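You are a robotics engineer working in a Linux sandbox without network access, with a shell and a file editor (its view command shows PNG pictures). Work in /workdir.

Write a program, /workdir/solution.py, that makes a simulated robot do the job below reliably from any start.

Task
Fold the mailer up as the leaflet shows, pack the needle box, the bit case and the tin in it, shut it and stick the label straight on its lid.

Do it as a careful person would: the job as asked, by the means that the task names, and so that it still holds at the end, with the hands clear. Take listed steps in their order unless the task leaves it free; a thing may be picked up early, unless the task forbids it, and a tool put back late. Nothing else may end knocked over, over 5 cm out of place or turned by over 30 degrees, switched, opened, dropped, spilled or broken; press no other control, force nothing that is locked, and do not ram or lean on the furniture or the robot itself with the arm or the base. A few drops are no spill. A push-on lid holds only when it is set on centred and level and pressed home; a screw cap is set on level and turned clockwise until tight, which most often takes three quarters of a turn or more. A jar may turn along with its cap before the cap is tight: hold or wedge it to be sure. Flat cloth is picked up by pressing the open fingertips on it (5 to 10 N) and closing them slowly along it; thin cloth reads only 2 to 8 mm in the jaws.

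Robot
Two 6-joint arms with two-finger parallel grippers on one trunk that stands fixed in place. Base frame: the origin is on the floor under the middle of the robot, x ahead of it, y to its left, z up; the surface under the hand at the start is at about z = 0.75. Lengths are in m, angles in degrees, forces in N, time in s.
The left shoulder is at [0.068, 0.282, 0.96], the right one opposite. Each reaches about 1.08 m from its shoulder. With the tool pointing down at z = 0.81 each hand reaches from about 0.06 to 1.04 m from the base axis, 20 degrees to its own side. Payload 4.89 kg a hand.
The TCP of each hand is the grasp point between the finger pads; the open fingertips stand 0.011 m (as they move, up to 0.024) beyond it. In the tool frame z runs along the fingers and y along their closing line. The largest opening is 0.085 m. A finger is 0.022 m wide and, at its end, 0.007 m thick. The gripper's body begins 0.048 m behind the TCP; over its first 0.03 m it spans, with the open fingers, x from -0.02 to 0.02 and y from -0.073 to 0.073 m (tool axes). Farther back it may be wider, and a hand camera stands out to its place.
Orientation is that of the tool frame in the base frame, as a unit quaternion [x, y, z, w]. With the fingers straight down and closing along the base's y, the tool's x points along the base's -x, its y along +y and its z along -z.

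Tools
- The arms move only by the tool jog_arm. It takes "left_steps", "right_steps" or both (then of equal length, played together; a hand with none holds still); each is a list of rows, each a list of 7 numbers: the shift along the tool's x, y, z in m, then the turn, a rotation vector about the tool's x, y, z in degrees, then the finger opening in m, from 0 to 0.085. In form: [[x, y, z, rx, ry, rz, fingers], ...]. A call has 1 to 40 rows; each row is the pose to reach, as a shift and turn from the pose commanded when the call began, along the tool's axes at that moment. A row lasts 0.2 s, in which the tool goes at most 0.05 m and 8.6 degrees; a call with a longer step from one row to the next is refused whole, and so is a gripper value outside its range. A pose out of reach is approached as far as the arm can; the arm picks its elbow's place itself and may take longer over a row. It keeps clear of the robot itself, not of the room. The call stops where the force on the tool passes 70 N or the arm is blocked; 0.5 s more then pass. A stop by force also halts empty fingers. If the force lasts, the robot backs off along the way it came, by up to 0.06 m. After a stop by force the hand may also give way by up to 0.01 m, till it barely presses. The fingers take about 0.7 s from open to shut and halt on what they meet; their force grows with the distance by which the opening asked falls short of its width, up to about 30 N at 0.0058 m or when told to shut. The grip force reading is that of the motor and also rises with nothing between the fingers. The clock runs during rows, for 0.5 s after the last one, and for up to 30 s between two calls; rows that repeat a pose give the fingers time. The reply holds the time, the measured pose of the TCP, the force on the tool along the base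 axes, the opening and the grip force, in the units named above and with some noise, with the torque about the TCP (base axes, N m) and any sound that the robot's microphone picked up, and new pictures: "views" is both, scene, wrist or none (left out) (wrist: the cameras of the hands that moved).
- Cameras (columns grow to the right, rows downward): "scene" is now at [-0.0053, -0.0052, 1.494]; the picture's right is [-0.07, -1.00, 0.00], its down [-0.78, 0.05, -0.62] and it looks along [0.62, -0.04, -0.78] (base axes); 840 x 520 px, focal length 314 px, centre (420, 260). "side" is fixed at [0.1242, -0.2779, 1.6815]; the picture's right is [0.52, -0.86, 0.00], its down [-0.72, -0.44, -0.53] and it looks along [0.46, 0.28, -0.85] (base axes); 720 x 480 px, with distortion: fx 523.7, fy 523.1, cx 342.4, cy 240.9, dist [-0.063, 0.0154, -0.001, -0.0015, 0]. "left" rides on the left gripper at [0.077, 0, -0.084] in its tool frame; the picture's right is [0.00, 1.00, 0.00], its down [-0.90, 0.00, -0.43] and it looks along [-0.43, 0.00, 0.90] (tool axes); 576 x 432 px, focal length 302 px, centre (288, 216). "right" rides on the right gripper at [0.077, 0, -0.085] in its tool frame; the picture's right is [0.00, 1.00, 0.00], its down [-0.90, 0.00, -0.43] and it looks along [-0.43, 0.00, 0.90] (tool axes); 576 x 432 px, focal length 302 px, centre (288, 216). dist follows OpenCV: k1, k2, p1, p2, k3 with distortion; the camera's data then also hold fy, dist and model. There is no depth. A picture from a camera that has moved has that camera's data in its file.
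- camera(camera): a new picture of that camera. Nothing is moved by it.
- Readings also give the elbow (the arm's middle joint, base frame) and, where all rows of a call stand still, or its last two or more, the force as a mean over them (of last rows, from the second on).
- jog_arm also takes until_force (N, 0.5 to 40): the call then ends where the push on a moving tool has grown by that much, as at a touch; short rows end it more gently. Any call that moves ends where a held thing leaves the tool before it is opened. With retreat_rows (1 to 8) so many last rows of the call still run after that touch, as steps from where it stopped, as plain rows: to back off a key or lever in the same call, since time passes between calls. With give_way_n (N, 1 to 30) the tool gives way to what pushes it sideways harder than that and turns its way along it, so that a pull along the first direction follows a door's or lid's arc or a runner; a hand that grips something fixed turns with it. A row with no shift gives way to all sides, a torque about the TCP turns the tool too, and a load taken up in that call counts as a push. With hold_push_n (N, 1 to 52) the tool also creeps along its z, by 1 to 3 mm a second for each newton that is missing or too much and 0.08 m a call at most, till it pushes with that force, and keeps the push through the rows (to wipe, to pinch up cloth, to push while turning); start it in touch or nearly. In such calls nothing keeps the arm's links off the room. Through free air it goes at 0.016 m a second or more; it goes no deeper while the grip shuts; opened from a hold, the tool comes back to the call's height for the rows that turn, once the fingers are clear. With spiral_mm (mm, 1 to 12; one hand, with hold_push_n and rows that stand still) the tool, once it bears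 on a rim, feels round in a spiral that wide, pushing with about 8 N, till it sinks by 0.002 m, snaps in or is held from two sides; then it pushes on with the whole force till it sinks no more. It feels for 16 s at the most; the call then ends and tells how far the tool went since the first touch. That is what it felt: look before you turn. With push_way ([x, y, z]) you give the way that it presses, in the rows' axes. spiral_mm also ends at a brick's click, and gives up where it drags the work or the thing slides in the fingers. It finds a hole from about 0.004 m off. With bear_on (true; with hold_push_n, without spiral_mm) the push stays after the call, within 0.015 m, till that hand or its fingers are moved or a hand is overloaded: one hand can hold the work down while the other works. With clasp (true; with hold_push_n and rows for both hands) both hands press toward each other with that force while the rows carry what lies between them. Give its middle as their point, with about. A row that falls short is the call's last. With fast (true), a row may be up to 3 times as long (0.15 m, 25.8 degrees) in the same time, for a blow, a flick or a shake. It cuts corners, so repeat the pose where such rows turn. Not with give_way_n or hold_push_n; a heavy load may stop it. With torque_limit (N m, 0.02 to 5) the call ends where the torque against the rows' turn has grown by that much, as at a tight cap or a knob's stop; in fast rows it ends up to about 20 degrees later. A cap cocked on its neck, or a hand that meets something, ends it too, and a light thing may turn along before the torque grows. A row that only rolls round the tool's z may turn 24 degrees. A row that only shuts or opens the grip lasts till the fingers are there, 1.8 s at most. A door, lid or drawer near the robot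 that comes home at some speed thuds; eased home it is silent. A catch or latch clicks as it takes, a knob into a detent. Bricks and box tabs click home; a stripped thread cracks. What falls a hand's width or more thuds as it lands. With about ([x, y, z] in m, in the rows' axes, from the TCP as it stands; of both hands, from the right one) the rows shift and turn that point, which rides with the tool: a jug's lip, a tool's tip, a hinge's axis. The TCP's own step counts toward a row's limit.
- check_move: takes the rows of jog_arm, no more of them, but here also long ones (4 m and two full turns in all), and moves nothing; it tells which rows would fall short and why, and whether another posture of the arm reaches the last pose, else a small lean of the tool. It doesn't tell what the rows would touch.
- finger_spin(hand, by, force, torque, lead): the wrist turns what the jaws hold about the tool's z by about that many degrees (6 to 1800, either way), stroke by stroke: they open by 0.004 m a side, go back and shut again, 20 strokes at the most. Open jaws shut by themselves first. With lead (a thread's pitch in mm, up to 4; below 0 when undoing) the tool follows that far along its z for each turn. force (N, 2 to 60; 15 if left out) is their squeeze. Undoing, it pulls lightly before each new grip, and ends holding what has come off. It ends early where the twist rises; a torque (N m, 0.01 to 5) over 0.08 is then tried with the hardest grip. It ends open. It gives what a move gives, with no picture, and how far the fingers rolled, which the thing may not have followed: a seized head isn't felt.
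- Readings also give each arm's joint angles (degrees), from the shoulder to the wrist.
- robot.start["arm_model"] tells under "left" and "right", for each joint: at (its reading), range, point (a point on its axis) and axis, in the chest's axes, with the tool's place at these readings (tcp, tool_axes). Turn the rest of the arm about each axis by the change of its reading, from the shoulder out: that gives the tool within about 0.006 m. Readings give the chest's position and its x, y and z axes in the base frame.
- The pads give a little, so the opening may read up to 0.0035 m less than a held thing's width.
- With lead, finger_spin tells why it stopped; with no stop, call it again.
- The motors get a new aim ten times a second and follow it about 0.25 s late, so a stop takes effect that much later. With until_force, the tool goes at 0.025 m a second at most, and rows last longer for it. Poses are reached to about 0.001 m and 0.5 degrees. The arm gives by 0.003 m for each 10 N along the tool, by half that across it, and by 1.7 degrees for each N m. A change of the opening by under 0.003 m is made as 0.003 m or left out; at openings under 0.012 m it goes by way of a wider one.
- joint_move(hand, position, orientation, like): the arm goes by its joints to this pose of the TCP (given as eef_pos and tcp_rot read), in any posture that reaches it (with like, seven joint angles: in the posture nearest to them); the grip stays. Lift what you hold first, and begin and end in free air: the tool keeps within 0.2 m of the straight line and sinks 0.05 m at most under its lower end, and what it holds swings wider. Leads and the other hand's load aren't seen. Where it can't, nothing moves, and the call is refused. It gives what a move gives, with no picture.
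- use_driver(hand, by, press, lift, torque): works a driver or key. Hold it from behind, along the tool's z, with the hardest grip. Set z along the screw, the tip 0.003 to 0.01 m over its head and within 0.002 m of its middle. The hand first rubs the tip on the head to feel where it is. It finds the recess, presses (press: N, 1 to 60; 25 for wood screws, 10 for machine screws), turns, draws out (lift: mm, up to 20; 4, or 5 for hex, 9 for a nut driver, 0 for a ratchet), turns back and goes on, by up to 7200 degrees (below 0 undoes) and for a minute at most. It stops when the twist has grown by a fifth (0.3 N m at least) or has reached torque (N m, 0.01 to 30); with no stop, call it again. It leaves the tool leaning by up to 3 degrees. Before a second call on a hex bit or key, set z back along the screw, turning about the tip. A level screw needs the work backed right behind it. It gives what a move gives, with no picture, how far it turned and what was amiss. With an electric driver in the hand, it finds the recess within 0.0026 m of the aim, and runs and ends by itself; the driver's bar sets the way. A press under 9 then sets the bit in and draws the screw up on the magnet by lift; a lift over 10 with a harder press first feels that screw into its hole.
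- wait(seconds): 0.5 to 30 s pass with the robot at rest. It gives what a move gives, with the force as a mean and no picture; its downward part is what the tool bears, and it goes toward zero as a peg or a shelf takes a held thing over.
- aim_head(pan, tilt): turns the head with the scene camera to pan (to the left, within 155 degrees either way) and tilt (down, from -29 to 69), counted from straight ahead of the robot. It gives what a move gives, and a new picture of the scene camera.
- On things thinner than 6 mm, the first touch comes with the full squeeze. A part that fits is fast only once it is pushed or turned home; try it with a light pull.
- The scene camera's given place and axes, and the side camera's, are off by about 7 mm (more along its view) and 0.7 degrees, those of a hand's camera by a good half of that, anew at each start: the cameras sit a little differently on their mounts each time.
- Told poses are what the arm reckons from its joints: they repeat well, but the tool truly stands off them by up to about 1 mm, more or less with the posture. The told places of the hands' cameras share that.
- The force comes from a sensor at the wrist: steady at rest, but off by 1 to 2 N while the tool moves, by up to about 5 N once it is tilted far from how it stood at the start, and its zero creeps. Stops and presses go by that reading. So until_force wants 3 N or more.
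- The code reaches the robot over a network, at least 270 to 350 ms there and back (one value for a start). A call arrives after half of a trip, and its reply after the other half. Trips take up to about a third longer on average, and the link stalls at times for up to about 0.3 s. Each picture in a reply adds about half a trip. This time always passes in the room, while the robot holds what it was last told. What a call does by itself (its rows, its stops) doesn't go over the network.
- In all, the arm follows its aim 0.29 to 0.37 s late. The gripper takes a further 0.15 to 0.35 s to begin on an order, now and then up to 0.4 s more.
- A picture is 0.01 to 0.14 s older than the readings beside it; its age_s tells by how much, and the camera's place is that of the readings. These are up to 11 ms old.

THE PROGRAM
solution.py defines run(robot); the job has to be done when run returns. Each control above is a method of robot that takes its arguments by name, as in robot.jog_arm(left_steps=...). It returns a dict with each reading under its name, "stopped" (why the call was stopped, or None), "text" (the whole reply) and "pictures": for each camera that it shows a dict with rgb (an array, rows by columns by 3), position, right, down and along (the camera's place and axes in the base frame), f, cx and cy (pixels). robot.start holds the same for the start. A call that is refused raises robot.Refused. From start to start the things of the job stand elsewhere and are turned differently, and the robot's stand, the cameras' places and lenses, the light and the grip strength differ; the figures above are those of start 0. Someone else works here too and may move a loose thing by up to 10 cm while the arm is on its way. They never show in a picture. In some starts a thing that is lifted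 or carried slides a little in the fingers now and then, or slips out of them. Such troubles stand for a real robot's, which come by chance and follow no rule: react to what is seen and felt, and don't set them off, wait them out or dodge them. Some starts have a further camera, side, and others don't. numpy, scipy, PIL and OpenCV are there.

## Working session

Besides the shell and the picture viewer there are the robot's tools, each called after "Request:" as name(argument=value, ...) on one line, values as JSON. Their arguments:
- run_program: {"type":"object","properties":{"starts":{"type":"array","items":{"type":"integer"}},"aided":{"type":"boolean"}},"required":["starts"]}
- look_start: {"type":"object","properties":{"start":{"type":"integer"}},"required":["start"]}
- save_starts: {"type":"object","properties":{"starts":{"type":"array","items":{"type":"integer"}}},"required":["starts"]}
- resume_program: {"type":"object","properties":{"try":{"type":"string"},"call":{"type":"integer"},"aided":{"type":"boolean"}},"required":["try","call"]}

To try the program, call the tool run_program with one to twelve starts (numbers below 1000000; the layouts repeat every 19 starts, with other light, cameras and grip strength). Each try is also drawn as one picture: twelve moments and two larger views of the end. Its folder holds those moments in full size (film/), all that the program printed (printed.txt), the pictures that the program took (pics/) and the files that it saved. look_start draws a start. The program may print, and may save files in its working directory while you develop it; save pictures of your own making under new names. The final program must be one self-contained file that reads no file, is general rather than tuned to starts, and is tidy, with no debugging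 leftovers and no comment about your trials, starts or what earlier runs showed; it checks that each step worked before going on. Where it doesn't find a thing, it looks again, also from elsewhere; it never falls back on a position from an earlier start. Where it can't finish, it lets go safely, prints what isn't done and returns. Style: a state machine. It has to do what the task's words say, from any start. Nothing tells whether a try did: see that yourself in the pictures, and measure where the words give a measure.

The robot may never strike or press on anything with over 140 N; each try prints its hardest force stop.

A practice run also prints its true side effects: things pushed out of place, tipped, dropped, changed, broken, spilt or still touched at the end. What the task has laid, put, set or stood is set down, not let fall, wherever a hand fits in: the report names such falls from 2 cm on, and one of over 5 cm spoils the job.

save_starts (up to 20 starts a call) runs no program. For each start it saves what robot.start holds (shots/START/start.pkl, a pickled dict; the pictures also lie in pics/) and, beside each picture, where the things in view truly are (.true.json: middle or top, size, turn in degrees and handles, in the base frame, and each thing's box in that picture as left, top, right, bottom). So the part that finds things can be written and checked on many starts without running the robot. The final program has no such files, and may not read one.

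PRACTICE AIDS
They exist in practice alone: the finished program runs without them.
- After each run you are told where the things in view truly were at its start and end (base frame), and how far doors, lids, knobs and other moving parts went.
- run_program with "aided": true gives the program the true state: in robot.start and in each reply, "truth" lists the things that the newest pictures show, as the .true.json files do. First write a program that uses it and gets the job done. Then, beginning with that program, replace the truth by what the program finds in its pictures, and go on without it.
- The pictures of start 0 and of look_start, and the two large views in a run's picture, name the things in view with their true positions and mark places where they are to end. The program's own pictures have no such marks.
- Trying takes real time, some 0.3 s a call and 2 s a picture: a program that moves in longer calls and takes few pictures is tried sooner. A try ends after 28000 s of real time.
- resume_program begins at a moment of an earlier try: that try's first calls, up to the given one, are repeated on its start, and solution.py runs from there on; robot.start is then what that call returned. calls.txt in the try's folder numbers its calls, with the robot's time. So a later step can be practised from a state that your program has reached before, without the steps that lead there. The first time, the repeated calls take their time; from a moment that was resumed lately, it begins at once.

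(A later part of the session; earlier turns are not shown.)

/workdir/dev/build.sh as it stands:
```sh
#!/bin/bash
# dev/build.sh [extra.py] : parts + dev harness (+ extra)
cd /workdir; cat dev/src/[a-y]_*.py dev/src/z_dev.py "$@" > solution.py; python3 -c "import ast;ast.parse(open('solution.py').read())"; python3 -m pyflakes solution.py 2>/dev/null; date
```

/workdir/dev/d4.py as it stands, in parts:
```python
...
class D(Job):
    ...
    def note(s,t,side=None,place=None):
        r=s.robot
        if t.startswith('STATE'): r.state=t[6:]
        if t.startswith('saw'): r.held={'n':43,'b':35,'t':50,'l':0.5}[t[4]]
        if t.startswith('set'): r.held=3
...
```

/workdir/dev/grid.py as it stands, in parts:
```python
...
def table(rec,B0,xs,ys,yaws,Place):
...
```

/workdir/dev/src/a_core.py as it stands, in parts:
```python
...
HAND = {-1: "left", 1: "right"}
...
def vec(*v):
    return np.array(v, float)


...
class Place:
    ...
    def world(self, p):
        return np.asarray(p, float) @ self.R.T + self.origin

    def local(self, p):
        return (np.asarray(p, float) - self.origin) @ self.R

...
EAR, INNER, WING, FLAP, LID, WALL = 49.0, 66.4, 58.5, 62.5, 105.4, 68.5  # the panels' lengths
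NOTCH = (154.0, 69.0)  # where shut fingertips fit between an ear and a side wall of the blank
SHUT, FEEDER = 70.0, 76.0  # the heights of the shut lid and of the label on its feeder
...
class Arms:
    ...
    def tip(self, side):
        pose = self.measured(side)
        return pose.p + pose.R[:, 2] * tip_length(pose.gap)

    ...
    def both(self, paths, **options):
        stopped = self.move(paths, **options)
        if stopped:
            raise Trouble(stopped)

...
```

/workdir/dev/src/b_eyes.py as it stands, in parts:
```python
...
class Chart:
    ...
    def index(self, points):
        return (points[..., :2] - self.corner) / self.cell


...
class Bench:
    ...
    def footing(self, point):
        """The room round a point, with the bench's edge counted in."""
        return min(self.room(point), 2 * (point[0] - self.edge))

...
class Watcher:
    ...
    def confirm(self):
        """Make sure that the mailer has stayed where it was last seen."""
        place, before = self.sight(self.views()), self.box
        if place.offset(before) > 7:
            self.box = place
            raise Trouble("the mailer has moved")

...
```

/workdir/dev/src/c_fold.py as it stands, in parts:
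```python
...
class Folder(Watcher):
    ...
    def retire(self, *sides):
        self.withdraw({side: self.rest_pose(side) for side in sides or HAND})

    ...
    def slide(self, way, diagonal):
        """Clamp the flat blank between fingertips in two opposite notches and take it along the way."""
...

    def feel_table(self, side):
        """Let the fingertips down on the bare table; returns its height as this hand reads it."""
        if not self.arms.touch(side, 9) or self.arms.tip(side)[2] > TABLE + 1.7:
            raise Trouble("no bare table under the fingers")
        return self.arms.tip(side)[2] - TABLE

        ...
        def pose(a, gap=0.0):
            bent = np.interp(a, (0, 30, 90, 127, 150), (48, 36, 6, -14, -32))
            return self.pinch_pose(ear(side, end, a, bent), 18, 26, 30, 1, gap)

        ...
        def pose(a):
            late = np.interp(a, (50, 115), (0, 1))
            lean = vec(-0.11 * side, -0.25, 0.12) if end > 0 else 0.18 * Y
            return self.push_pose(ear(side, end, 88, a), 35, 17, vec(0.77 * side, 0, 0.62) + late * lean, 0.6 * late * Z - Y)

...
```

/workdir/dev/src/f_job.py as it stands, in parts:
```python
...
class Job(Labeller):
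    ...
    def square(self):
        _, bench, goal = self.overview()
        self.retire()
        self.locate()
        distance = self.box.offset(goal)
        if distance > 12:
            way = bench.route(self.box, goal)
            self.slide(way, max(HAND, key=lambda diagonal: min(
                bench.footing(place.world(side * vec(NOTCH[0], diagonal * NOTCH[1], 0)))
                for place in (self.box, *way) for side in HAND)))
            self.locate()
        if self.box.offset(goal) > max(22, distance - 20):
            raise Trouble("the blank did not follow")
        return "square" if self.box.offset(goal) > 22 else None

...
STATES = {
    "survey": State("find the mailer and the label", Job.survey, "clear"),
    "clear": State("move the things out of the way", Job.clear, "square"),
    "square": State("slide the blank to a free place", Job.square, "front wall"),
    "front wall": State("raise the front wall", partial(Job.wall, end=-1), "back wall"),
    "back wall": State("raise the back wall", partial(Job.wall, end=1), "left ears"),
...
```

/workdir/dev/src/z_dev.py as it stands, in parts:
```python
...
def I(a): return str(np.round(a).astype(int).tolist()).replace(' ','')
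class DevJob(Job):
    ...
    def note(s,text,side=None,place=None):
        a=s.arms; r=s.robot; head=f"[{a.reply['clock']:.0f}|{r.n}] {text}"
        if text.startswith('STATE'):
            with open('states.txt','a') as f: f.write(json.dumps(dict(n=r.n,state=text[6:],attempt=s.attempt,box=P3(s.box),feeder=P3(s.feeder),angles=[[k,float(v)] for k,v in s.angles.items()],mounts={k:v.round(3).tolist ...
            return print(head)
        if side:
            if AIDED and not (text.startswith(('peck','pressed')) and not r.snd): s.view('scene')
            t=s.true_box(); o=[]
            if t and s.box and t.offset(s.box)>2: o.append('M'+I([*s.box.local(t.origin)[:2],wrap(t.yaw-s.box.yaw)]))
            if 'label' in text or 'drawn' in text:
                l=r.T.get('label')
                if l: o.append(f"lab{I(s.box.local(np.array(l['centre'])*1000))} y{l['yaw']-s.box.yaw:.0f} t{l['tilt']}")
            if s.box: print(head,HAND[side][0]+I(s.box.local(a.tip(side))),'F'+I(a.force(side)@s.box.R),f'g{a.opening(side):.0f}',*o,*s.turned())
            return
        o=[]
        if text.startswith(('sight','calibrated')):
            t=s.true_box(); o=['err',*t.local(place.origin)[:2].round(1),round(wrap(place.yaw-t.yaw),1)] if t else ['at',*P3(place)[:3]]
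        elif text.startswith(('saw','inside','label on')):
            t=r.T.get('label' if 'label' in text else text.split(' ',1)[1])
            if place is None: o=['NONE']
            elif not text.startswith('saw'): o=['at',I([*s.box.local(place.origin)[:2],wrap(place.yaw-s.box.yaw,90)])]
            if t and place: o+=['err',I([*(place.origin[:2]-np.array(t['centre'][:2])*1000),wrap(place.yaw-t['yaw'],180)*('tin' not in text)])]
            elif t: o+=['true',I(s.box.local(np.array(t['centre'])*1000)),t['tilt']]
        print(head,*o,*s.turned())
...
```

```bash
cd /workdir && for s in 29 27 32; do echo "=== $s"; sed -n '/STATE square/,/STATE front wall/p' runs/036_start$s/log.txt | grep -v "^END" | head -90; done
```

```text
=== 29
[95|61] STATE square
[97|63] sight 0.98 err 1.0 0.3 -0.1
[101|67] sight 0.99 err 0.8 0.4 -0.2
[105|69] sight 0.97 err 0.7 0.4 -0.1
[114|73] to slide -0.2 -0.7 l[-149,69,1] F[-4,3,0] g0 M[2,-2,0]
[129|76] slid r[146,-68,2] F[1,-1,7] g0 M[134,16,0]
[134|82] sight 0.98 err 2.2 0.7 0.1
[134|82] STATE square
[139|84] sight 0.99 err 0.8 1.0 -0.6
[142|88] sight 0.98 err 0.8 1.0 -0.6
[146|90] sight 0.99 err 0.9 0.7 0.1
[155|94] to slide -0.3 -0.4 l[-148,68,1] F[-5,3,-1] g0 M[2,-2,1]
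[161|96] slid r[147,-68,2] F[5,1,7] g0 M[85,12,1]
[166|102] sight 0.99 err 1.5 0.9 -0.2
[166|102] STATE square
[171|104] sight 0.99 err 1.1 0.3 -0.6
[174|108] sight 0.99 err 0.9 0.9 -0.6
[178|110] sight 0.98 err 0.8 0.7 -0.1
[187|114] to slide -0.3 -0.4 l[-148,69,1] F[-5,2,0] g0 M[2,-2,0]
[192|116] slid r[147,-68,2] F[5,0,6] g0 M[53,9,0]
[196|122] sight 0.96 err 1.1 0.7 -0.1
[196|122] STATE square
[201|124] sight 0.99 err 0.5 1.0 -0.2
[205|128] sight 0.99 err 0.6 1.0 -0.2
[209|130] sight 0.98 err 0.6 0.7 -0.1
[218|134] to slide -0.2 -0.4 l[-149,69,1] F[-5,3,0] g0 M[1,-2,0]
[223|136] slid r[145,-67,2] F[-2,0,5] g0 M[40,7,1]
[227|142] sight 0.99 err 1.2 1.0 -0.1
Could not slide the blank to a free place: the blank did not follow
[227|142] trouble l[-271,-45,190] F[1,-1,0] g0
[231|144] STATE square
[234|146] sight 1.00 err 0.7 0.4 -0.1
[238|150] sight 0.99 err 0.9 1.0 -0.1
[242|152] sight 1.00 err 0.7 0.8 -0.1
[251|156] to slide -0.0 -0.5 l[-148,69,1] F[-5,3,0] g0 M[2,-2,0]
[254|158] slid r[147,-67,2] F[3,3,5] g0 M[33,5,-1]
[259|164] sight 0.99 err 0.9 0.7 -0.1
Could not slide the blank to a free place: the blank did not follow
[259|164] trouble l[-262,-48,190] F[0,-1,0] g0
[262|166] STATE square
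[265|168] sight 1.00 err 0.7 0.3 -0.3
[269|172] sight 0.99 err 0.7 0.9 -0.3
[273|174] sight 1.00 err 0.7 0.7 -0.1
[282|178] to slide -0.4 -0.2 l[-148,68,1] F[-4,2,0] g0 M[3,-3,0]
[287|180] slid r[146,-66,2] F[1,3,5] g0 M[34,-5,-3]
[292|186] sight 0.97 err 0.8 0.7 -0.5
Could not slide the blank to a free place: the blank did not follow
[292|186] trouble l[-261,-49,190] F[1,-2,0] g0
[295|188] STATE square
[298|190] sight 0.99 err 0.3 0.7 -0.5
[302|194] sight 0.99 err 0.8 0.9 -0.5
[306|196] sight 0.99 err 0.6 0.7 -0.2
[315|200] to slide -0.2 -0.3 l[-149,68,1] F[-5,2,0] g0 M[2,-2,0]
[320|202] slid r[147,-68,2] F[2,0,6] g0 M[24,-8,-3]
[325|208] sight 1.00 err 1.0 1.0 -0.4
Could not slide the blank to a free place: the blank did not follow
[325|208] trouble l[-251,-50,191] F[0,-2,0] g0
[328|210] STATE square
[332|212] sight 1.00 err 1.1 1.0 -0.4
[335|216] sight 1.00 err 0.9 1.1 -0.4
[339|218] sight 1.00 err 0.7 0.9 0.1
[348|222] to slide -0.4 -0.5 l[-148,69,1] F[-6,2,0] g0 M[3,-2,0]
[353|224] slid r[145,-67,2] F[-1,2,5] g0 M[29,-11,-3]
[358|230] sight 0.98 err 1.1 1.0 0.2
Could not slide the blank to a free place: the blank did not follow
[358|230] trouble l[-257,-45,190] F[1,-2,-1] g0
[361|232] STATE square
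[364|234] sight 1.00 err 0.4 0.8 0.2
[368|238] sight 1.00 err 1.0 1.1 0.3
[372|240] sight 1.00 err 0.9 0.7 0.0
[381|244] to slide -0.4 -0.5 l[-148,68,1] F[-5,2,0] g0 M[2,-2,0]
[385|246] slid r[146,-66,2] F[-2,2,5] g0 M[32,-12,-2]
[390|252] sight 0.97 err 0.8 0.9 -0.5
Could not slide the blank to a free place: the blank did not follow
[390|252] trouble l[-259,-42,190] F[1,-2,0] g0
=== 27
[98|60] STATE square
[100|62] sight 0.99 err -0.4 0.1 -0.2
[105|66] sight 0.98 err -0.2 0.3 -0.2
[110|68] sight 0.98 err -0.3 0.5 0.1
[119|72] to slide -0.1 0.1 l[-150,69,1] F[-9,4,0] g0
[132|75] slid r[146,-68,3] F[0,1,6] g0 M[84,24,-6]
[137|81] sight 0.99 err -0.2 0.5 0.0
[137|81] STATE square
[142|83] sight 0.99 err -0.3 0.7 0.5
[146|87] sight 0.98 err -0.4 0.3 0.5
[149|89] sight 0.96 err -0.1 0.3 0.1
[158|93] to slide 0.1 -0.1 l[-149,69,1] F[-6,2,0] g0
[164|95] slid r[147,-68,3] F[2,1,7] g0 M[37,6,1]
[168|101] sight 0.99 err -0.0 0.3 0.0
[168|101] STATE square
[173|103] sight 1.00 err 0.0 0.4 0.0
[177|107] sight 0.99 err 0.0 0.4 0.0
[181|109] sight 0.97 err -0.1 0.1 0.1
[190|113] to slide -0.3 -0.1 l[-149,69,1] F[-5,3,1] g0
[193|115] slid r[147,-68,3] F[4,0,7] g0 M[27,1,0]
[197|121] sight 0.99 err -0.2 -0.0 0.1
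Could not slide the blank to a free place: the blank did not follow
[197|121] trouble l[-255,-43,189] F[-2,1,0] g0
[200|123] STATE square
[204|125] sight 1.00 err 0.3 -0.3 0.1
[208|129] sight 0.98 err -0.0 -0.0 0.1
[212|131] sight 0.97 err -0.2 -0.3 0.1
[220|135] to slide -0.1 -0.1 l[-149,68,1] F[-5,3,0] g0 M[2,-2,0]
[223|137] slid r[147,-68,3] F[4,0,7] g0 M[19,0,0]
[228|143] sight 0.99 err -0.3 0.1 0.2
Could not slide the blank to a free place: the blank did not follow
[228|143] trouble l[-248,-42,190] F[-1,1,0] g0
[231|145] STATE square
[234|147] sight 0.99 err -0.3 -0.5 0.2
[238|151] sight 0.98 err -0.3 0.2 0.2
[242|153] sight 0.97 err -0.2 0.0 -0.1
[251|157] to slide -0.1 -0.0 l[-148,68,1] F[-5,2,0] g0 M[2,-1,0]
[253|159] slid r[147,-68,3] F[4,0,7] g0 M[16,0,0]
[258|165] sight 0.99 err 0.0 0.2 -0.2
[258|165] STATE front wall
=== 32
[100|60] STATE square
[102|62] sight 0.98 err 0.4 0.6 -0.4
[106|66] sight 0.99 err 0.7 0.3 -0.4
[110|68] sight 0.97 err 0.3 0.3 -0.4
[119|72] to slide -0.3 -0.3 l[-148,-68,2] F[-3,-1,5] g0
[133|75] slid r[147,67,3] F[3,1,7] g0 M[151,27,-26]
[137|81] sight 0.99 err 0.8 0.2 -0.1
[137|81] STATE square
[142|83] sight 0.99 err 0.3 0.2 -0.0
[146|87] sight 0.99 err 0.6 -0.0 -0.0
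[150|89] sight 0.98 err 0.1 0.0 0.1
[159|93] to slide -0.4 -0.2 l[-147,-68,2] F[-2,-1,4] g0
[166|95] slid r[147,67,3] F[2,0,4] g0 M[90,43,-21]
[171|101] sight 0.98 err 0.6 0.6 -0.3
[171|101] STATE square
[176|103] sight 0.99 err 0.5 0.6 0.2
[179|107] sight 0.99 err 1.0 -0.0 0.2
[183|109] sight 0.98 err 0.7 0.4 0.1
[192|113] to slide -0.4 -0.1 l[-149,69,1] F[-7,4,0] g0 M[2,-2,0]
[201|115] slid r[147,-68,2] F[1,1,6] g0 M[41,5,0]
[205|121] sight 0.99 err 1.0 -0.0 -0.2
[205|121] STATE square
[210|123] sight 1.00 err 0.7 0.6 0.2
[214|127] sight 0.98 err 1.0 -0.0 0.2
[218|129] sight 1.00 err 0.6 0.3 -0.2
[227|133] to slide -0.2 -0.1 l[-149,68,1] F[-6,4,-1] g0 M[2,-1,0]
[231|135] slid r[146,-66,3] F[1,3,6] g0 M[34,0,-2]
[236|141] sight 0.99 err 0.6 0.6 0.0
Could not slide the blank to a free place: the blank did not follow
[236|141] trouble l[-263,-50,190] F[0,0,0] g0
[239|143] STATE square
[242|145] sight 1.00 err 0.2 0.7 0.3
[246|149] sight 0.98 err 0.4 0.5 0.3
[250|151] sight 1.00 err 0.3 0.4 -0.0
[258|155] to slide -0.3 -0.3 l[-148,68,1] F[-5,3,-1] g0 M[2,-1,0]
[262|157] slid r[148,-67,3] F[4,2,7] g0 M[20,-5,-2]
[267|163] sight 0.99 err 0.7 -0.0 -0.2
Could not slide the blank to a free place: the blank did not follow
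[267|163] trouble l[-248,-47,190] F[-1,1,-1] g0
[270|165] STATE square
[274|167] sight 1.00 err 0.2 -0.2 -0.2
[277|171] sight 0.98 err 0.5 0.0 -0.2
[282|173] sight 1.00 err 0.3 -0.2 -0.2
[291|177] to slide -0.4 0.1 l[-148,68,1] F[-6,3,0] g0 M[2,-1,0]
[295|179] slid r[148,-66,3] F[3,3,6] g0 M[15,-1,-1]
[300|185] sight 0.99 err 0.9 -0.1 0.3
[300|185] STATE front wall
```

```bash
cd /workdir && for d in runs/036_start*; do echo "=== $d"; grep -h "slid r\|to slide" $d/log.txt | head -4; grep -c "to slide" $d/log.txt; done; grep -n "def slide" -A32 backup/src_034/c_fold.py; grep -n "def slide" -A24 backup/src_031/c_fold.py
```

```text
=== runs/036_start20
[94|56] to slide -0.2 -0.5 l[-147,-68,2] F[-2,-2,4] g0
[99|58] slid r[147,67,2] F[4,-2,6] g0 M[16,-13,-1]
1
=== runs/036_start21
[112|71] to slide -0.3 -0.2 l[-149,68,1] F[-6,2,0] g0
[120|73] slid r[146,-68,3] F[0,0,7] g0 M[28,13,4]
[148|91] to slide -0.2 -0.0 l[-148,69,1] F[-5,2,0] g0 M[2,0,0]
[151|93] slid r[145,-67,3] F[-3,2,6] g0 M[19,6,2]
3
=== runs/036_start24
[144|87] to slide -0.5 -0.2 l[-149,68,1] F[-3,1,0] g0 M[2,-1,0]
[152|89] slid r[146,-67,2] F[1,0,5] g0 M[44,8,0]
[179|107] to slide -0.7 -0.5 l[-147,68,1] F[-3,1,-1] g0 M[3,0,0]
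[182|109] slid r[147,-67,2] F[2,2,4] g0 M[30,5,0]
3
=== runs/036_start27
[119|72] to slide -0.1 0.1 l[-150,69,1] F[-9,4,0] g0
[132|75] slid r[146,-68,3] F[0,1,6] g0 M[84,24,-6]
[158|93] to slide 0.1 -0.1 l[-149,69,1] F[-6,2,0] g0
[164|95] slid r[147,-68,3] F[2,1,7] g0 M[37,6,1]
5
=== runs/036_start28
[116|73] to slide -0.3 -0.4 l[-149,68,1] F[-6,3,1] g0 M[3,-1,0]
[124|75] slid r[146,-68,2] F[2,1,5] g0 M[60,20,10]
[150|93] to slide -0.5 -0.4 l[-147,68,1] F[-5,2,0] g0 M[3,-2,0]
[154|95] slid r[147,-67,2] F[3,1,6] g0 M[36,13,2]
4
=== runs/036_start29
[114|73] to slide -0.2 -0.7 l[-149,69,1] F[-4,3,0] g0 M[2,-2,0]
[129|76] slid r[146,-68,2] F[1,-1,7] g0 M[134,16,0]
[155|94] to slide -0.3 -0.4 l[-148,68,1] F[-5,3,-1] g0 M[2,-2,1]
[161|96] slid r[147,-68,2] F[5,1,7] g0 M[85,12,1]
9
=== runs/036_start30
[118|72] to slide -0.2 -0.3 l[-147,-68,2] F[-3,-2,4] g0
[130|75] slid r[146,67,3] F[3,-1,6] g0 M[96,48,-28]
[157|93] to slide -0.2 -0.3 l[-148,68,1] F[-6,3,-1] g0 M[2,-2,0]
[169|96] slid r[146,-68,3] F[1,0,5] g0 M[35,3,-1]
3
=== runs/036_start31
[140|86] to slide 0.2 -0.6 l[-149,69,1] F[-6,3,0] g0
[145|88] slid r[147,-67,2] F[3,2,6] g0 M[25,15,5]
[172|106] to slide -0.0 -0.7 l[-147,68,1] F[-2,1,1] g0 M[3,0,0]
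[175|108] slid r[145,-67,2] F[-1,2,5] g0 M[18,7,2]
3
=== runs/036_start32
[119|72] to slide -0.3 -0.3 l[-148,-68,2] F[-3,-1,5] g0
[133|75] slid r[147,67,3] F[3,1,7] g0 M[151,27,-26]
[159|93] to slide -0.4 -0.2 l[-147,-68,2] F[-2,-1,4] g0
[166|95] slid r[147,67,3] F[2,0,4] g0 M[90,43,-21]
6
=== runs/036_start33
[154|94] to slide -0.3 -0.1 l[-147,-67,3] F[-2,-2,4] g0 M[-2,-2,0]
[161|96] slid r[147,67,2] F[4,-2,6] g0 M[58,33,-21]
[191|114] to slide -0.3 -0.2 l[-148,69,1] F[-4,2,0] g0 M[2,-1,0]
[198|116] slid r[146,-68,2] F[2,0,5] g0 M[24,-3,-1]
3
=== runs/036_start34
[120|72] to slide 0.2 -0.2 l[-150,70,1] F[-10,5,0] g0
[127|74] slid r[150,-69,0] F[8,-3,1] g0
1
=== runs/036_start37
[120|73] to slide -0.7 -0.9 l[-149,69,0] F[-5,2,0] g0
[132|76] slid r[147,-68,2] F[4,0,6] g0 M[85,34,7]
[159|94] to slide -0.7 -0.8 l[-147,68,0] F[-3,1,0] g0 M[3,0,0]
[164|96] slid r[147,-67,2] F[4,0,6] g0 M[51,15,3]
5
27:    def slide(self, way, diagonal):
28-        """Stand the fingertips in two opposite notches of the flat blank and take it along the way.
29-
30-        Where an overhanging corner catches on the bench's edge, they clamp the blank and lift it on a bit.
31-        """
32-        arms, loose, snug, clamped = self.arms, (7, 7), (0, 0), (-8, -1.5)
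33-
34-        def poses(*stations):
35-            return {side: [place.pose(side * vec(*(1, diagonal) * np.add(NOTCH, slack), 0) + z * Z, Z, -Y)
36-                           for place, slack, z in stations] for side in HAND}
37-
38-        def miss(place):
39-            return sum(np.linalg.norm(there[0].p - arms.measured(side).p) for side, there in poses((place, snug, 0)).items())
40-
41-        arms.both(poses((self.box, loose, 120), (self.box, loose, 28)))
42-        self.confirm()
43-        arms.both(poses((self.box, loose, 4)), until_force=6)
44-        arms.both(poses(*[(self.box, loose, -2)] * 2), speed=3)
45-        for _ in range(6):
46-            self.note("to slide", -1)
47-            if max(arms.tip(side)[2] for side in HAND) > TABLE + 1.2:
48-                raise Trouble("the fingertips are not down in the notches")
49-            way = [self.box, *way]
50-            caught = arms.move(poses(*[(place, snug, -2) for place in way]), speed=7, spin=2, until_force=16)
51-            k = int(np.argmin([miss(place) for place in way]))
52-            self.box = way[k]
53-            if not caught:
54-                break
55-            self.note("caught", 1)
56-            back, on, way = way[max(0, k - 1)], way[k:k + 7], way[k + 7:]
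57-            self.box = on[-1]
58-            arms.both(poses((back, snug, -1), *[(back, clamped, z) for z in (-1, -1, 7, 7)],
59-                            *[(place, clamped, 7) for place in on], *[(self.box, clamped, z) for z in (7, -2, -2)],
27:    def slide(self, way, diagonal):
28-        """Stand the fingertips in two opposite notches of the flat blank and take it along the way."""
29-        arms = self.arms
30-
31-        def poses(*stations):
32-            return {side: [place.pose(side * vec(NOTCH[0] + slack, diagonal * (NOTCH[1] + slack), 0) + z * Z, Z, -Y)
33-                           for place, slack, z in stations] for side in HAND}
34-
35-        arms.both(poses((self.box, 7, 120), (self.box, 7, 28)))
36-        self.confirm()
37-        arms.both(poses((self.box, 7, 4)), until_force=6)
38-        arms.both(poses((self.box, 7, -2), (self.box, 7, -2)), speed=3)
39-        self.note("to slide", -1)
40-        if max(arms.tip(side)[2] for side in HAND) > TABLE + 1.2:
41-            raise Trouble("the fingertips are not down in the notches")
42-        arms.both(poses((self.box, 0, -2), *[(place, 0, -2) for place in way]), speed=7, spin=2)
43-        self.box = way[-1]
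44-        self.note("slid", 1)
45-        arms.both(poses((self.box, 4, -2), (self.box, 4, 30)), speed=10)
46-        self.retire()
47-
48-    def hold(self, side, spot, up, cam, gap, force=40, height=CARD):
49-        """Press the mailer to the table with the fingertips."""
50-        low = height + 4 + 11 * np.hypot(*unit(up)[:2])
51-        self.arms.arrive(side, *[self.box.pose(vec(*spot, z), up, cam, gap) for z in (120, 85)])
```

```bash
cd /workdir && for d in runs/030_start* runs/031_start* runs/034_start*; do echo "=== $d"; sed -n '/STATE square/,/STATE front wall/p' $d/log.txt | grep -v "sight\|STATE" | head -8 | cut -c1-170; done
```

```text
=== runs/030_start13
[121|74] to slide l[-161,-76,0] F[1,-1,3] g0
[136|77] slid r[154,70,2] F[5,0,8] g0 M[37,25,-4]
[158|93] to slide l[-161,76,0] F[0,-2,4] g0
[162|95] slid r[152,-68,2] F[0,3,7] g0 M[13,7,1]
=== runs/030_start15
[115|69] to slide l[-161,75,-1] F[0,0,0] g0
[123|71] slid r[154,-69,-1] F[3,0,3] g0 M[4,-1,-1]
=== runs/030_start17
[114|71] to slide l[-162,75,-1] F[0,0,3] g0
Could not slide the blank to a free place: stopped in row 8 (left hand): the force on the tool passed its limit at 70 N (the readings are from after the stop); the comman
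[117|73] trouble l[-163,81,-1] F[1,-1,3] g0 M[-13,4,-2] STOP:stopped in row 8 (left hand): the force on the tool passed its limit a
[140|87] to slide l[-160,76,-1] F[0,0,2] g0
[144|89] slid r[155,-69,0] F[6,0,6] g0 M[2,-7,2]
=== runs/030_start18
[113|70] to slide l[-161,76,0] F[-1,-2,5] g0
[122|72] slid r[155,-70,0] F[3,0,2] g0 M[4,2,0]
=== runs/030_start2
[114|71] to slide l[-161,76,-1] F[-1,-1,5] g0
[122|73] slid r[154,-72,0] F[2,-2,4] g0 M[3,3,0]
=== runs/030_start5
[117|73] to slide l[-161,-77,0] F[0,-1,3] g0
[124|75] slid r[154,66,0] F[6,-2,6] g0 M[0,5,-2]
=== runs/030_start7
[114|72] to slide l[-160,77,0] F[-2,-1,6] g0
[126|75] slid r[162,-70,0] F[23,-3,10] g0 M[12,13,1]
=== runs/030_start9
[113|76] to slide l[-161,76,0] F[0,0,0] g0
[122|78] slid r[154,-69,0] F[3,1,4] g0 M[0,-6,2]
=== runs/031_start1
Could not slide the blank to a free place: stopped in row 3 (left hand): the force on the tool passed its limit at 70 N (the readings are from after the stop); the comman
[85|54] trouble l[-162,-77,0] F[0,2,1] g0 STOP:stopped in row 3 (left hand): the force on the tool passed its limit a
[107|68] to slide l[-161,-75,0] F[-1,0,6] g0
Could not slide the blank to a free place: stopped in row 4 (left hand): the force on the tool passed its limit at 70 N (the readings are from after the stop); the comman
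[109|70] trouble l[-155,-71,0] F[0,1,1] g0 STOP:stopped in row 4 (left hand): the force on the tool passed its limit a
[132|84] to slide l[-161,-76,0] F[-1,-1,8] g0
Could not slide the blank to a free place: stopped in row 4 (left hand): the force on the tool passed its limit at 70 N (the readings are from after the stop); the comman
[134|86] trouble l[-155,-69,0] F[-1,-4,14] g0 STOP:stopped in row 4 (left hand): the force on the tool passed its limit a
=== runs/031_start12
[111|72] to slide l[-161,75,-1] F[0,-1,7] g0
[116|74] slid r[156,-68,0] F[6,4,8] g0 M[1,8,3]
=== runs/031_start13
[116|70] to slide l[-160,-77,0] F[0,-1,3] g0
Could not slide the blank to a free place: stopped in row 6 (right hand): the force on the tool passed its limit at 70 N (the readings are from after the stop); the comma
[118|72] trouble l[-159,-81,0] F[0,-1,2] g0 M[-5,0,0] STOP:stopped in row 6 (right hand): the force on the tool passed its limit 
[142|86] to slide l[-161,-76,0] F[0,-2,5] g0
Could not slide the blank to a free place: stopped in row 15 (right hand): the force on the tool passed its limit at 70 N (the readings are from after the stop); the comm
[147|88] trouble l[-194,-109,1] F[0,0,0] g0 M[-43,-24,0] STOP:stopped in row 15 (right hand): the force on the tool passed its limit
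[171|102] to slide l[-161,-75,0] F[0,-2,8] g0
Could not slide the blank to a free place: stopped in row 11 (left hand): the force on the tool passed its limit at 70 N (the readings are from after the stop); the comma
=== runs/031_start15
[115|70] to slide l[-161,76,-1] F[-1,0,3] g0
[123|72] slid r[156,-68,-1] F[6,0,6] g0 M[5,1,-1]
=== runs/031_start17
[108|69] to slide l[-161,75,-1] F[0,0,3] g0
[113|71] slid r[156,-69,0] F[8,-1,9] g0 M[5,-4,0]
=== runs/031_start2
[110|70] to slide l[-160,75,-1] F[-1,1,2] g0
[117|72] slid r[156,-69,0] F[7,-3,9] g0 M[4,4,1]
=== runs/031_start5
[114|70] to slide l[-161,-76,0] F[0,-1,5] g0
[122|72] slid r[153,68,0] F[3,-1,4] g0 M[0,5,-1]
=== runs/031_start9
[109|70] to slide l[-161,77,0] F[0,0,1] g0
[118|72] slid r[154,-70,-1] F[3,1,4] g0 M[0,-8,2]
=== runs/034_start19
[121|73] to slide l[-161,76,0] F[0,-1,3] g0
[135|76] slid r[153,-71,0] F[2,0,2] g0 M[4,-1,-2]
=== runs/034_start20
[115|69] to slide l[-160,-76,0] F[0,-1,3] g0
[117|71] caught r[161,75,0] F[0,-1,0] g0
Could not slide the blank to a free place: stopped in row 5 (left hand): the force on the tool passed its limit at 70 N (the readings are from after the stop); the comman
[120|73] trouble l[-152,-95,0] F[0,-1,3] g0 M[0,-26,0] STOP:stopped in row 5 (left hand): the force on the tool passed its limit a
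[143|87] to slide l[-161,-76,0] F[0,-1,5] g0
[146|89] caught r[159,75,0] F[-1,-1,0] g0
[151|91] to slide l[-154,-70,0] F[5,0,5] g0 M[0,-2,1]
[154|93] caught r[156,69,0] F[-2,-1,3] g0 M[3,-4,0]
=== runs/034_start22
[89|54] to slide l[-161,-75,0] F[0,0,3] g0
[91|56] caught r[154,68,0] F[0,0,1] g0
[97|58] to slide l[-152,-69,0] F[8,-2,8] g0
[100|60] slid r[153,68,-1] F[1,-7,8] g0 M[-1,4,-3]
=== runs/034_start23
[108|70] to slide l[-160,78,-1] F[-1,-2,6] g0
[110|72] caught r[160,-75,0] F[0,0,0] g0
[116|74] to slide l[-152,69,2] F[4,-2,9] g0 M[-2,1,-1]
Could not slide the blank to a free place: the fingertips are not down in the notches
[116|75] trouble l[-152,69,2] F[4,-2,9] g0 M[-2,1,-1]
[138|89] to slide l[-163,76,-1] F[-1,-3,12] g0
[140|91] caught r[161,-75,-1] F[-1,1,1] g0
[146|93] to slide l[-152,68,-1] F[4,-2,5] g0
=== runs/034_start24
[113|71] to slide l[-161,76,0] F[-1,-1,5] g0
[115|73] caught r[157,-71,0] F[-1,0,1] g0
[121|75] to slide l[-152,70,-1] F[3,-1,5] g0 M[2,0,-1]
[128|77] slid r[156,-70,0] F[6,-2,5] g0 M[6,0,-1]
=== runs/034_start25
[113|70] to slide l[-161,77,-1] F[0,0,3] g0
[115|72] caught r[157,-74,0] F[0,0,1] g0
[120|74] to slide l[-151,70,2] F[5,0,10] g0 M[-1,3,-1]
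Could not slide the blank to a free place: the fingertips are not down in the notches
[120|75] trouble l[-151,70,2] F[5,0,10] g0 M[-1,3,-1]
[144|89] to slide l[-164,75,-1] F[-1,-3,14] g0
[146|91] caught r[160,-73,0] F[0,0,0] g0
[152|93] to slide l[-152,69,0] F[4,0,5] g0 M[1,1,-1]
=== runs/034_start26
[116|69] to slide l[-161,76,0] F[-1,-1,4] g0
[130|72] slid r[155,-71,0] F[2,1,3] g0 M[1,7,2]
=== runs/034_start30
=== runs/034_start32
[112|70] to slide l[-160,-79,0] F[0,1,0] g0
[114|72] caught r[155,72,0] F[0,0,0] g0
[120|74] to slide l[-152,-68,2] F[5,0,11] g0 M[-2,-2,0]
Could not slide the blank to a free place: the fingertips are not down in the notches
[120|75] trouble l[-152,-68,2] F[5,0,11] g0 M[-2,-2,0]
[146|89] to slide l[-162,-77,-1] F[-1,-4,14] g0
[148|91] caught r[161,72,0] F[-1,1,0] g0 M[3,2,-1]
[154|93] to slide l[-152,-69,-1] F[4,-1,5] g0 M[1,0,1]
=== runs/034_start33
[143|88] to slide l[-162,-74,0] F[0,-2,6] g0
[146|90] caught r[154,68,0] F[-1,-1,2] g0
[151|92] to slide l[-149,-69,0] F[9,-2,11] g0 M[2,0,1]
[153|94] caught r[153,69,0] F[-2,0,4] g0 M[3,-1,1]
[159|96] to slide l[-153,-68,0] F[3,-1,5] g0
[161|98] caught r[154,69,0] F[-1,-1,1] g0 M[2,3,0]
Could not slide the blank to a free place: stopped in row 21 (right hand): the force on the tool passed its limit at 70 N (the readings are from after the stop); the comm
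[167|100] trouble l[-149,-68,0] F[-1,0,2] g0 M[1,1,1] STOP:stopped in row 21 (right hand): the force on the tool passed its limit
=== runs/034_start35
[119|73] to slide l[-161,74,-1] F[0,-1,3] g0
[121|75] caught r[158,-74,0] F[0,0,7] g0
[127|77] to slide l[-153,69,-1] F[4,0,4] g0 M[0,1,-1]
[130|79] caught r[153,-70,0] F[-3,0,5] g0
[135|81] to slide l[-152,69,-1] F[6,1,7] g0
[138|83] caught r[155,-69,0] F[-1,-1,1] g0
[143|85] to slide l[-152,69,0] F[4,0,5] g0 M[2,0,-1]
Could not slide the blank to a free place: the fingertips are not down in the notches
=== runs/034_start36
[112|71] to slide l[-160,74,-1] F[0,0,0] g0
[114|73] caught r[157,-74,0] F[0,0,0] g0
[121|75] to slide l[-154,69,-1] F[2,-1,3] g0 M[3,1,0]
[123|77] caught r[153,-69,0] F[0,0,4] g0 M[3,1,0]
[130|79] to slide l[-151,68,1] F[5,-2,11] g0
Could not slide the blank to a free place: the fingertips are not down in the notches
[130|80] trouble l[-151,68,1] F[5,-2,11] g0
[154|94] to slide l[-164,76,-1] F[-1,-3,13] g0
```

```bash
cd /workdir && for d in runs/029_start*; do echo "=== $d"; sed -n '/STATE square/,/STATE front wall/p' $d/log.txt | grep -v "sight\|STATE" | head -8 | cut -c1-170; done; grep -n "def slide" -A20 backup/src_029/c_fold.py; cat runs/035_start20/log.txt | cut -c1-200 | head -80
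```

```text
=== runs/029_start13
Could not slide the blank to a free place: stopped in row 18 (right hand): the force on the tool passed its limit at 70 N (the readings are from after the stop); the comm
[121|74] trouble l[-221,-210,1] F[0,0,0] g0 M[-25,-4,2] STOP:stopped in row 18 (right hand): the force on the tool passed its limit
[152|88] slid r[154,70,2] F[4,-2,7] g0 M[187,60,-34]
Could not slide the blank to a free place: the blank did not follow
[156|94] trouble l[-284,-318,190] F[1,0,0] g0
[181|106] slid r[154,68,2] F[4,-1,7] g0 M[116,75,-30]
Could not slide the blank to a free place: the blank did not follow
[186|112] trouble l[-233,-278,190] F[1,1,1] g0
=== runs/029_start15
[119|69] slid r[154,-69,2] F[0,0,0] g0 M[151,21,1]
Could not slide the blank to a free place: the blank did not follow
[124|75] trouble l[-378,-61,190] F[0,0,-1] g0 M[-2,1,0]
[144|87] slid r[154,-70,2] F[2,0,3] g0 M[121,19,1]
Could not slide the blank to a free place: the blank did not follow
[149|93] trouble l[-349,-55,190] F[-1,0,-1] g0
[171|105] slid r[155,-70,2] F[6,-5,19] g0 M[74,12,1]
Could not slide the blank to a free place: the blank did not follow
=== runs/029_start17
[111|69] slid r[155,-67,1] F[2,0,3] g0 M[2,-7,3]
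=== runs/029_start18
[120|70] slid r[153,-71,3] F[0,0,0] g0 M[123,51,23]
Could not slide the blank to a free place: the blank did not follow
[125|76] trouble l[-359,44,192] F[1,1,-2] g0
[150|88] slid r[155,-70,2] F[3,1,6] g0 M[68,32,8]
Could not slide the blank to a free place: the blank did not follow
[155|94] trouble l[-301,-35,189] F[0,1,-1] g0
[178|106] slid r[153,-69,2] F[3,1,6] g0 M[33,14,4]
Could not slide the blank to a free place: the blank did not follow
=== runs/029_start2
[114|70] slid r[154,-69,3] F[1,-1,0] g0 M[59,50,3]
Could not slide the blank to a free place: the blank did not follow
[118|76] trouble l[-288,-81,190] F[1,2,0] g0
[139|88] slid r[154,-68,3] F[1,2,6] g0 M[29,21,5]
Could not slide the blank to a free place: the blank did not follow
[143|94] trouble l[-260,-41,190] F[2,1,0] g0
[165|106] slid r[155,-69,2] F[3,1,5] g0 M[16,9,3]
=== runs/029_start9
[113|72] slid r[153,-73,3] F[2,1,4] g0 M[88,14,27]
Could not slide the blank to a free place: the blank did not follow
[118|78] trouble l[-306,88,190] F[0,0,1] g0
[140|90] slid r[154,-70,2] F[3,-3,7] g0 M[50,4,15]
Could not slide the blank to a free place: the blank did not follow
[144|96] trouble l[-279,25,190] F[-1,0,0] g0
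[164|108] slid r[155,-70,3] F[3,0,6] g0 M[31,2,10]
Could not slide the blank to a free place: the blank did not follow
27:    def slide(self, way, diagonal):
28-        """Stand the fingertips in two opposite notches of the flat blank and take it along the way."""
29-        arms = self.arms
30-
31-        def poses(*stations):
32-            return {side: [place.pose(side * vec(NOTCH[0] + slack, diagonal * (NOTCH[1] + slack), 0) + z * Z, Z, -Y)
33-                           for place, slack, z in stations] for side in HAND}
34-
35-        arms.both(poses((self.box, 7, 120), (self.box, 7, 28)))
36-        self.confirm()
37-        arms.both(poses((self.box, 7, 0.6)), until_force=6)
38-        arms.both(poses((self.box, 0, 0.6), *[(place, 0, 0.6) for place in way]), speed=12, spin=3)
39-        self.box = way[-1]
40-        self.note("slid", 1)
41-        arms.both(poses((self.box, 5, 0.6), (self.box, 5, 30)), speed=10)
42-        self.retire()
43-
44-    def hold(self, side, spot, up, cam, gap, force=40, height=CARD):
45-        """Press the mailer to the table with the fingertips."""
46-        low = height + 4 + 11 * np.hypot(*unit(up)[:2])
47-        self.arms.arrive(side, *[self.box.pose(vec(*spot, z), up, cam, gap) for z in (120, 85)])
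[100|59] STATE square
[102|61] sight 0.99 at 448.54 73.84 -93.87
[106|65] sight 0.99 at 448.91 73.55 -93.9
z-2 d[1,0,0] uf8 fz6 [-2154,-845,-1] F [4,0,4] g 0.0 stopped in row 3 (left hand): the force on the tool changed by as much as was asked; the commanded pose now li
z-2 d[-1,0,0] uf8 fz9 [-1990,-862,6] F [-1,-4,-2] g 0.0 stopped in row 3 (left hand): the force on the tool changed by as much as was asked; the commanded pose now li
Could not slide the blank to a free place: stopped in row 5 (left hand): the force on the tool passed its limit at 70 N (the readings are from after the stop); the commanded pose is now the measured o
[121|71] trouble l[-217,-85,0] F[0,-4,8] g0 STOP:stopped in row 5 (left hand): the force on the tool passed its limit a
[125|73] STATE square
[129|75] sight 0.99 at 448.51 73.75 -93.87
[133|79] sight 0.99 at 448.86 73.59 -93.89
Could not slide the blank to a free place: stopped in row 5 (left hand): the force on the tool passed its limit at 70 N (the readings are from after the stop); the commanded pose is now the measured o
[140|81] trouble l[-217,-85,0] F[0,0,1] g0 STOP:stopped in row 5 (left hand): the force on the tool passed its limit a
[144|83] STATE square
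[148|85] sight 0.99 at 448.52 73.76 -93.87
[152|89] sight 0.99 at 448.78 73.69 -93.89
Could not slide the blank to a free place: stopped in row 5 (left hand): the force on the tool passed its limit at 70 N (the readings are from after the stop); the commanded pose is now the measured o
[158|91] trouble l[-217,-85,0] F[0,1,1] g0 STOP:stopped in row 5 (left hand): the force on the tool passed its limit a
[163|93] STATE square
[166|95] sight 0.99 at 448.54 73.84 -93.87
[170|99] sight 0.99 at 448.84 73.57 -93.88
Could not slide the blank to a free place: stopped in row 5 (left hand): the force on the tool passed its limit at 70 N (the readings are from after the stop); the commanded pose is now the measured o
[177|101] trouble l[-217,-85,0] F[0,1,1] g5 STOP:stopped in row 5 (left hand): the force on the tool passed its limit a
END square
```

```bash
cd /workdir
python3 - <<'E'
import re
p='dev/src/c_fold.py'; s=open(p).read()
a=s.index('    def slide(self'); b=s.index('    def feel_table')
s=s[:a]+'''    def slide(self, way, diagonal):
        """Take the flat blank along the way by two opposite notches.

        One finger of each hand stands on an ear; that keeps the other one, in the notch, just off the table.
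        """
        arms = self.arms

        def poses(*stations):
            return {side: [place.pose(side * vec(*(1, diagonal) * np.add(NOTCH, slack), 0) + z * Z,
                                      vec(0.072 * side, 0, 1), -Y, 26) for place, slack, z in stations] for side in HAND}

        arms.both(poses((self.box, 6, 120), (self.box, 6, 28)))
        self.confirm()
        arms.both(poses((self.box, 6, 6)), until_force=6)
        arms.both(poses(*[(self.box, 6, -0.6)] * 2), speed=2)
        self.note("down", -1); self.note("down", 1)
        arms.both(poses((self.box, 0, -0.6)), speed=3)
        self.note("to slide", -1); self.note("to slide", 1)
        arms.both(poses(*[(place, 0, -0.6) for place in way]), speed=7, spin=2)
        self.box = way[-1]
        self.note("slid", -1); self.note("slid", 1)
        arms.both(poses((self.box, 1, 4), (self.box, 4, 30)), speed=10)
        self.retire()

'''+s[b:]
open(p,'w').write(s)
p='dev/src/a_core.py'; s=open(p).read()
s=s.replace("NOTCH = (154.0, 69.0)  # where shut fingertips fit between an ear and a side wall of the blank","NOTCH = (132.5, 68.5)  # where the jaws straddle an ear's end, beside a side wall of the blank")
open(p,'w').write(s)
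p='dev/src/f_job.py'; s=open(p).read()
s=s.replace("bench.footing(place.world(side * vec(NOTCH[0], diagonal * NOTCH[1], 0)))","bench.footing(place.world(side * vec(NOTCH[0] + 15, diagonal * NOTCH[1], 0)))")
open(p,'w').write(s)
p='dev/src/z_dev.py'; s=open(p).read()
s=s.replace("HAND[side][0]+I(s.box.local(a.tip(side))),","HAND[side][0]+I(s.box.local(a.tip(side)))+(f'z{s.box.local(a.tip(side))[2]:.1f}' if 'sli' in text or 'down' in text else ''),")
open(p,'w').write(s)
E
cat > /tmp/x.py <<'E'
STATES["square"]=STATES["square"]._replace(then=None)
ATTEMPTS=3
E
dev/build.sh /tmp/x.py; cat dev/d4.py | head -70
```

```text
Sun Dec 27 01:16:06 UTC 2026
"""Dry run of the whole state machine with fake vision."""
import sys,glob,inspect; sys.path.insert(0,'dev')
from dry import *
from lay import truth
from scipy.spatial import cKDTree
from PIL import Image
import json
exec(''.join(open(f).read() for f in sorted(glob.glob('/workdir/dev/src/[a-y]_*.py'))))
RealBench=Bench; RealView=View
def cloud(angles,box):
    P=[]
    for pn,o in panels_of(angles):
        if np.isnan(pn.u).any() or np.isnan(pn.o).any(): continue
        o=np.array(o,np.float32); g=np.mgrid[0:200:4,-100:101:4].reshape(2,-1).T.astype(float)
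        m=filled((210,220),[o[:,::-1]+(105,2)]); g=g[m[(g[:,0]+2).astype(int),(g[:,1]+105).astype(int)]>0]
        P.append(pn.o+g[:,:1]*pn.u+g[:,1:]*pn.e)
    return cKDTree(box.world(np.vstack(P)))
class R(Fake):
    job=None; key=None; panels=False
    def aim_head(s,**k): return s.reply()
    def check(s,hs):
        Fake.check(s,hs); j=s.job
        if not s.panels or not j.box: return
        key=(str(sorted(map(str,j.angles.items()))),j.box.yaw,tuple(j.box.origin))
        if key!=s.key: s.key=key; s.tree=cloud(j.angles,j.box)
        for h in hs:
            P=s.bod[h]; d=s.tree.query(P[:,:3],distance_upper_bound=90)[0]-P[:,3]-1.5
            s.low(h[0]+':card',d[P[:,4]==0].min()+6)
            if s.free: s.low(h[0]+':pad',d[P[:,4]==1].min()+7)
    def jog_arm(s,**k):
        st=[f for f in inspect.stack(0)[1:9]]; names=[f.function for f in st]; s.free='withdraw' in names or 'arrive' in names
        r=Fake.jog_arm(s,**k)
        f=[f for f in st if f.function not in('move','go','both','arrive','withdraw','retire','carry','grip','touch','bear')]
        s.report(f'{s.state} {f[0].function}:{f[0].lineno}'+(f'<{f[1].function}' if len(f)>1 else ''),THR)
        if 'seat_tabs' in names: r['heard']='click'
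        return r
class D(Job):
    def view(s,name):
        class V: pass
        v=V(); v.name=name; return v
    def sight(s,v): return s.box
    def measure(s,crease,c):
        s.angles[crease]={'wall':84,'outer':90,'wing':95,'flap':56,'lid':91}[crease[0] if type(crease)==tuple else crease]; return s.angles[crease]
    def note(s,t,side=None,place=None):
        r=s.robot
        if t.startswith('STATE'): r.state=t[6:]
        if t.startswith('saw'): r.held={'n':43,'b':35,'t':50,'l':0.5}[t[4]]
        if t.startswith('set'): r.held=3
    def set_down(s,p): W[s.load[0].name]=p; Job.set_down(s,p)
    def put_in(s,x,z): W[s.load[0].name]=Place(*s.box.world(vec(x,3,0))[:2],0); Job.put_in(s,x,z)
    def lay_label(s): Job.lay_label(s); W['label']=Place(*s.box.world(vec(20,0,0))[:2],s.box.yaw)
def find(v,item,c,span,floor=TABLE): p=W[item.name]; return Place(*p.origin[:2],wrap(p.yaw,180),floor)
def search_mailer(*a): return W['mailer']
def fit_mailer(v,sh,p,*a,**k): return p,1
THR=int(sys.argv[1]); 
for st in map(int,sys.argv[3:]):
    T=truth(st); W={n:Place(t['centre'][0]*1000,t['centre'][1]*1000,t['yaw']) for n,t in T.items() if 'centre' in t and 'yaw' in t}
    import pickle; S=pickle.load(open(f'shots/{st}/start.pkl','rb'))
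    v=RealView('scene',S['pictures']['scene'],defaultdict(lambda:np.zeros(7)))
    def Bench(_,blank):
        b=RealBench(v,W['mailer']); c=b.chart.points; L=W['label']; q=abs(L.local(c)[...,:2]-(0,61))-60
        g=np.linalg.norm(np.maximum(q,0),axis=2); g=np.minimum(g,np.maximum(b.edge+445-c[...,0],np.maximum(c[...,1]-300,0)))
        for n in('tin','bit case','needle box'): g=np.minimum(g,np.maximum(np.linalg.norm((c-W[n].origin)[...,:2],axis=2)-38,0))
        b.gaps=g; r.obst['leaflet']=(vec(b.edge+445+60,50,880),np.eye(3),vec(60,250,130)); return b
    r=R(S); r.panels=sys.argv[2]=='p'; j=r.job=D(r); L=W['label']; r.obst[".feeder"]=(L.world(vec(0,61,37)),L.R,vec(60,59,37))
    print('##',st); print('  end',work(j,'survey'),round(r.t),j.box.origin)
```

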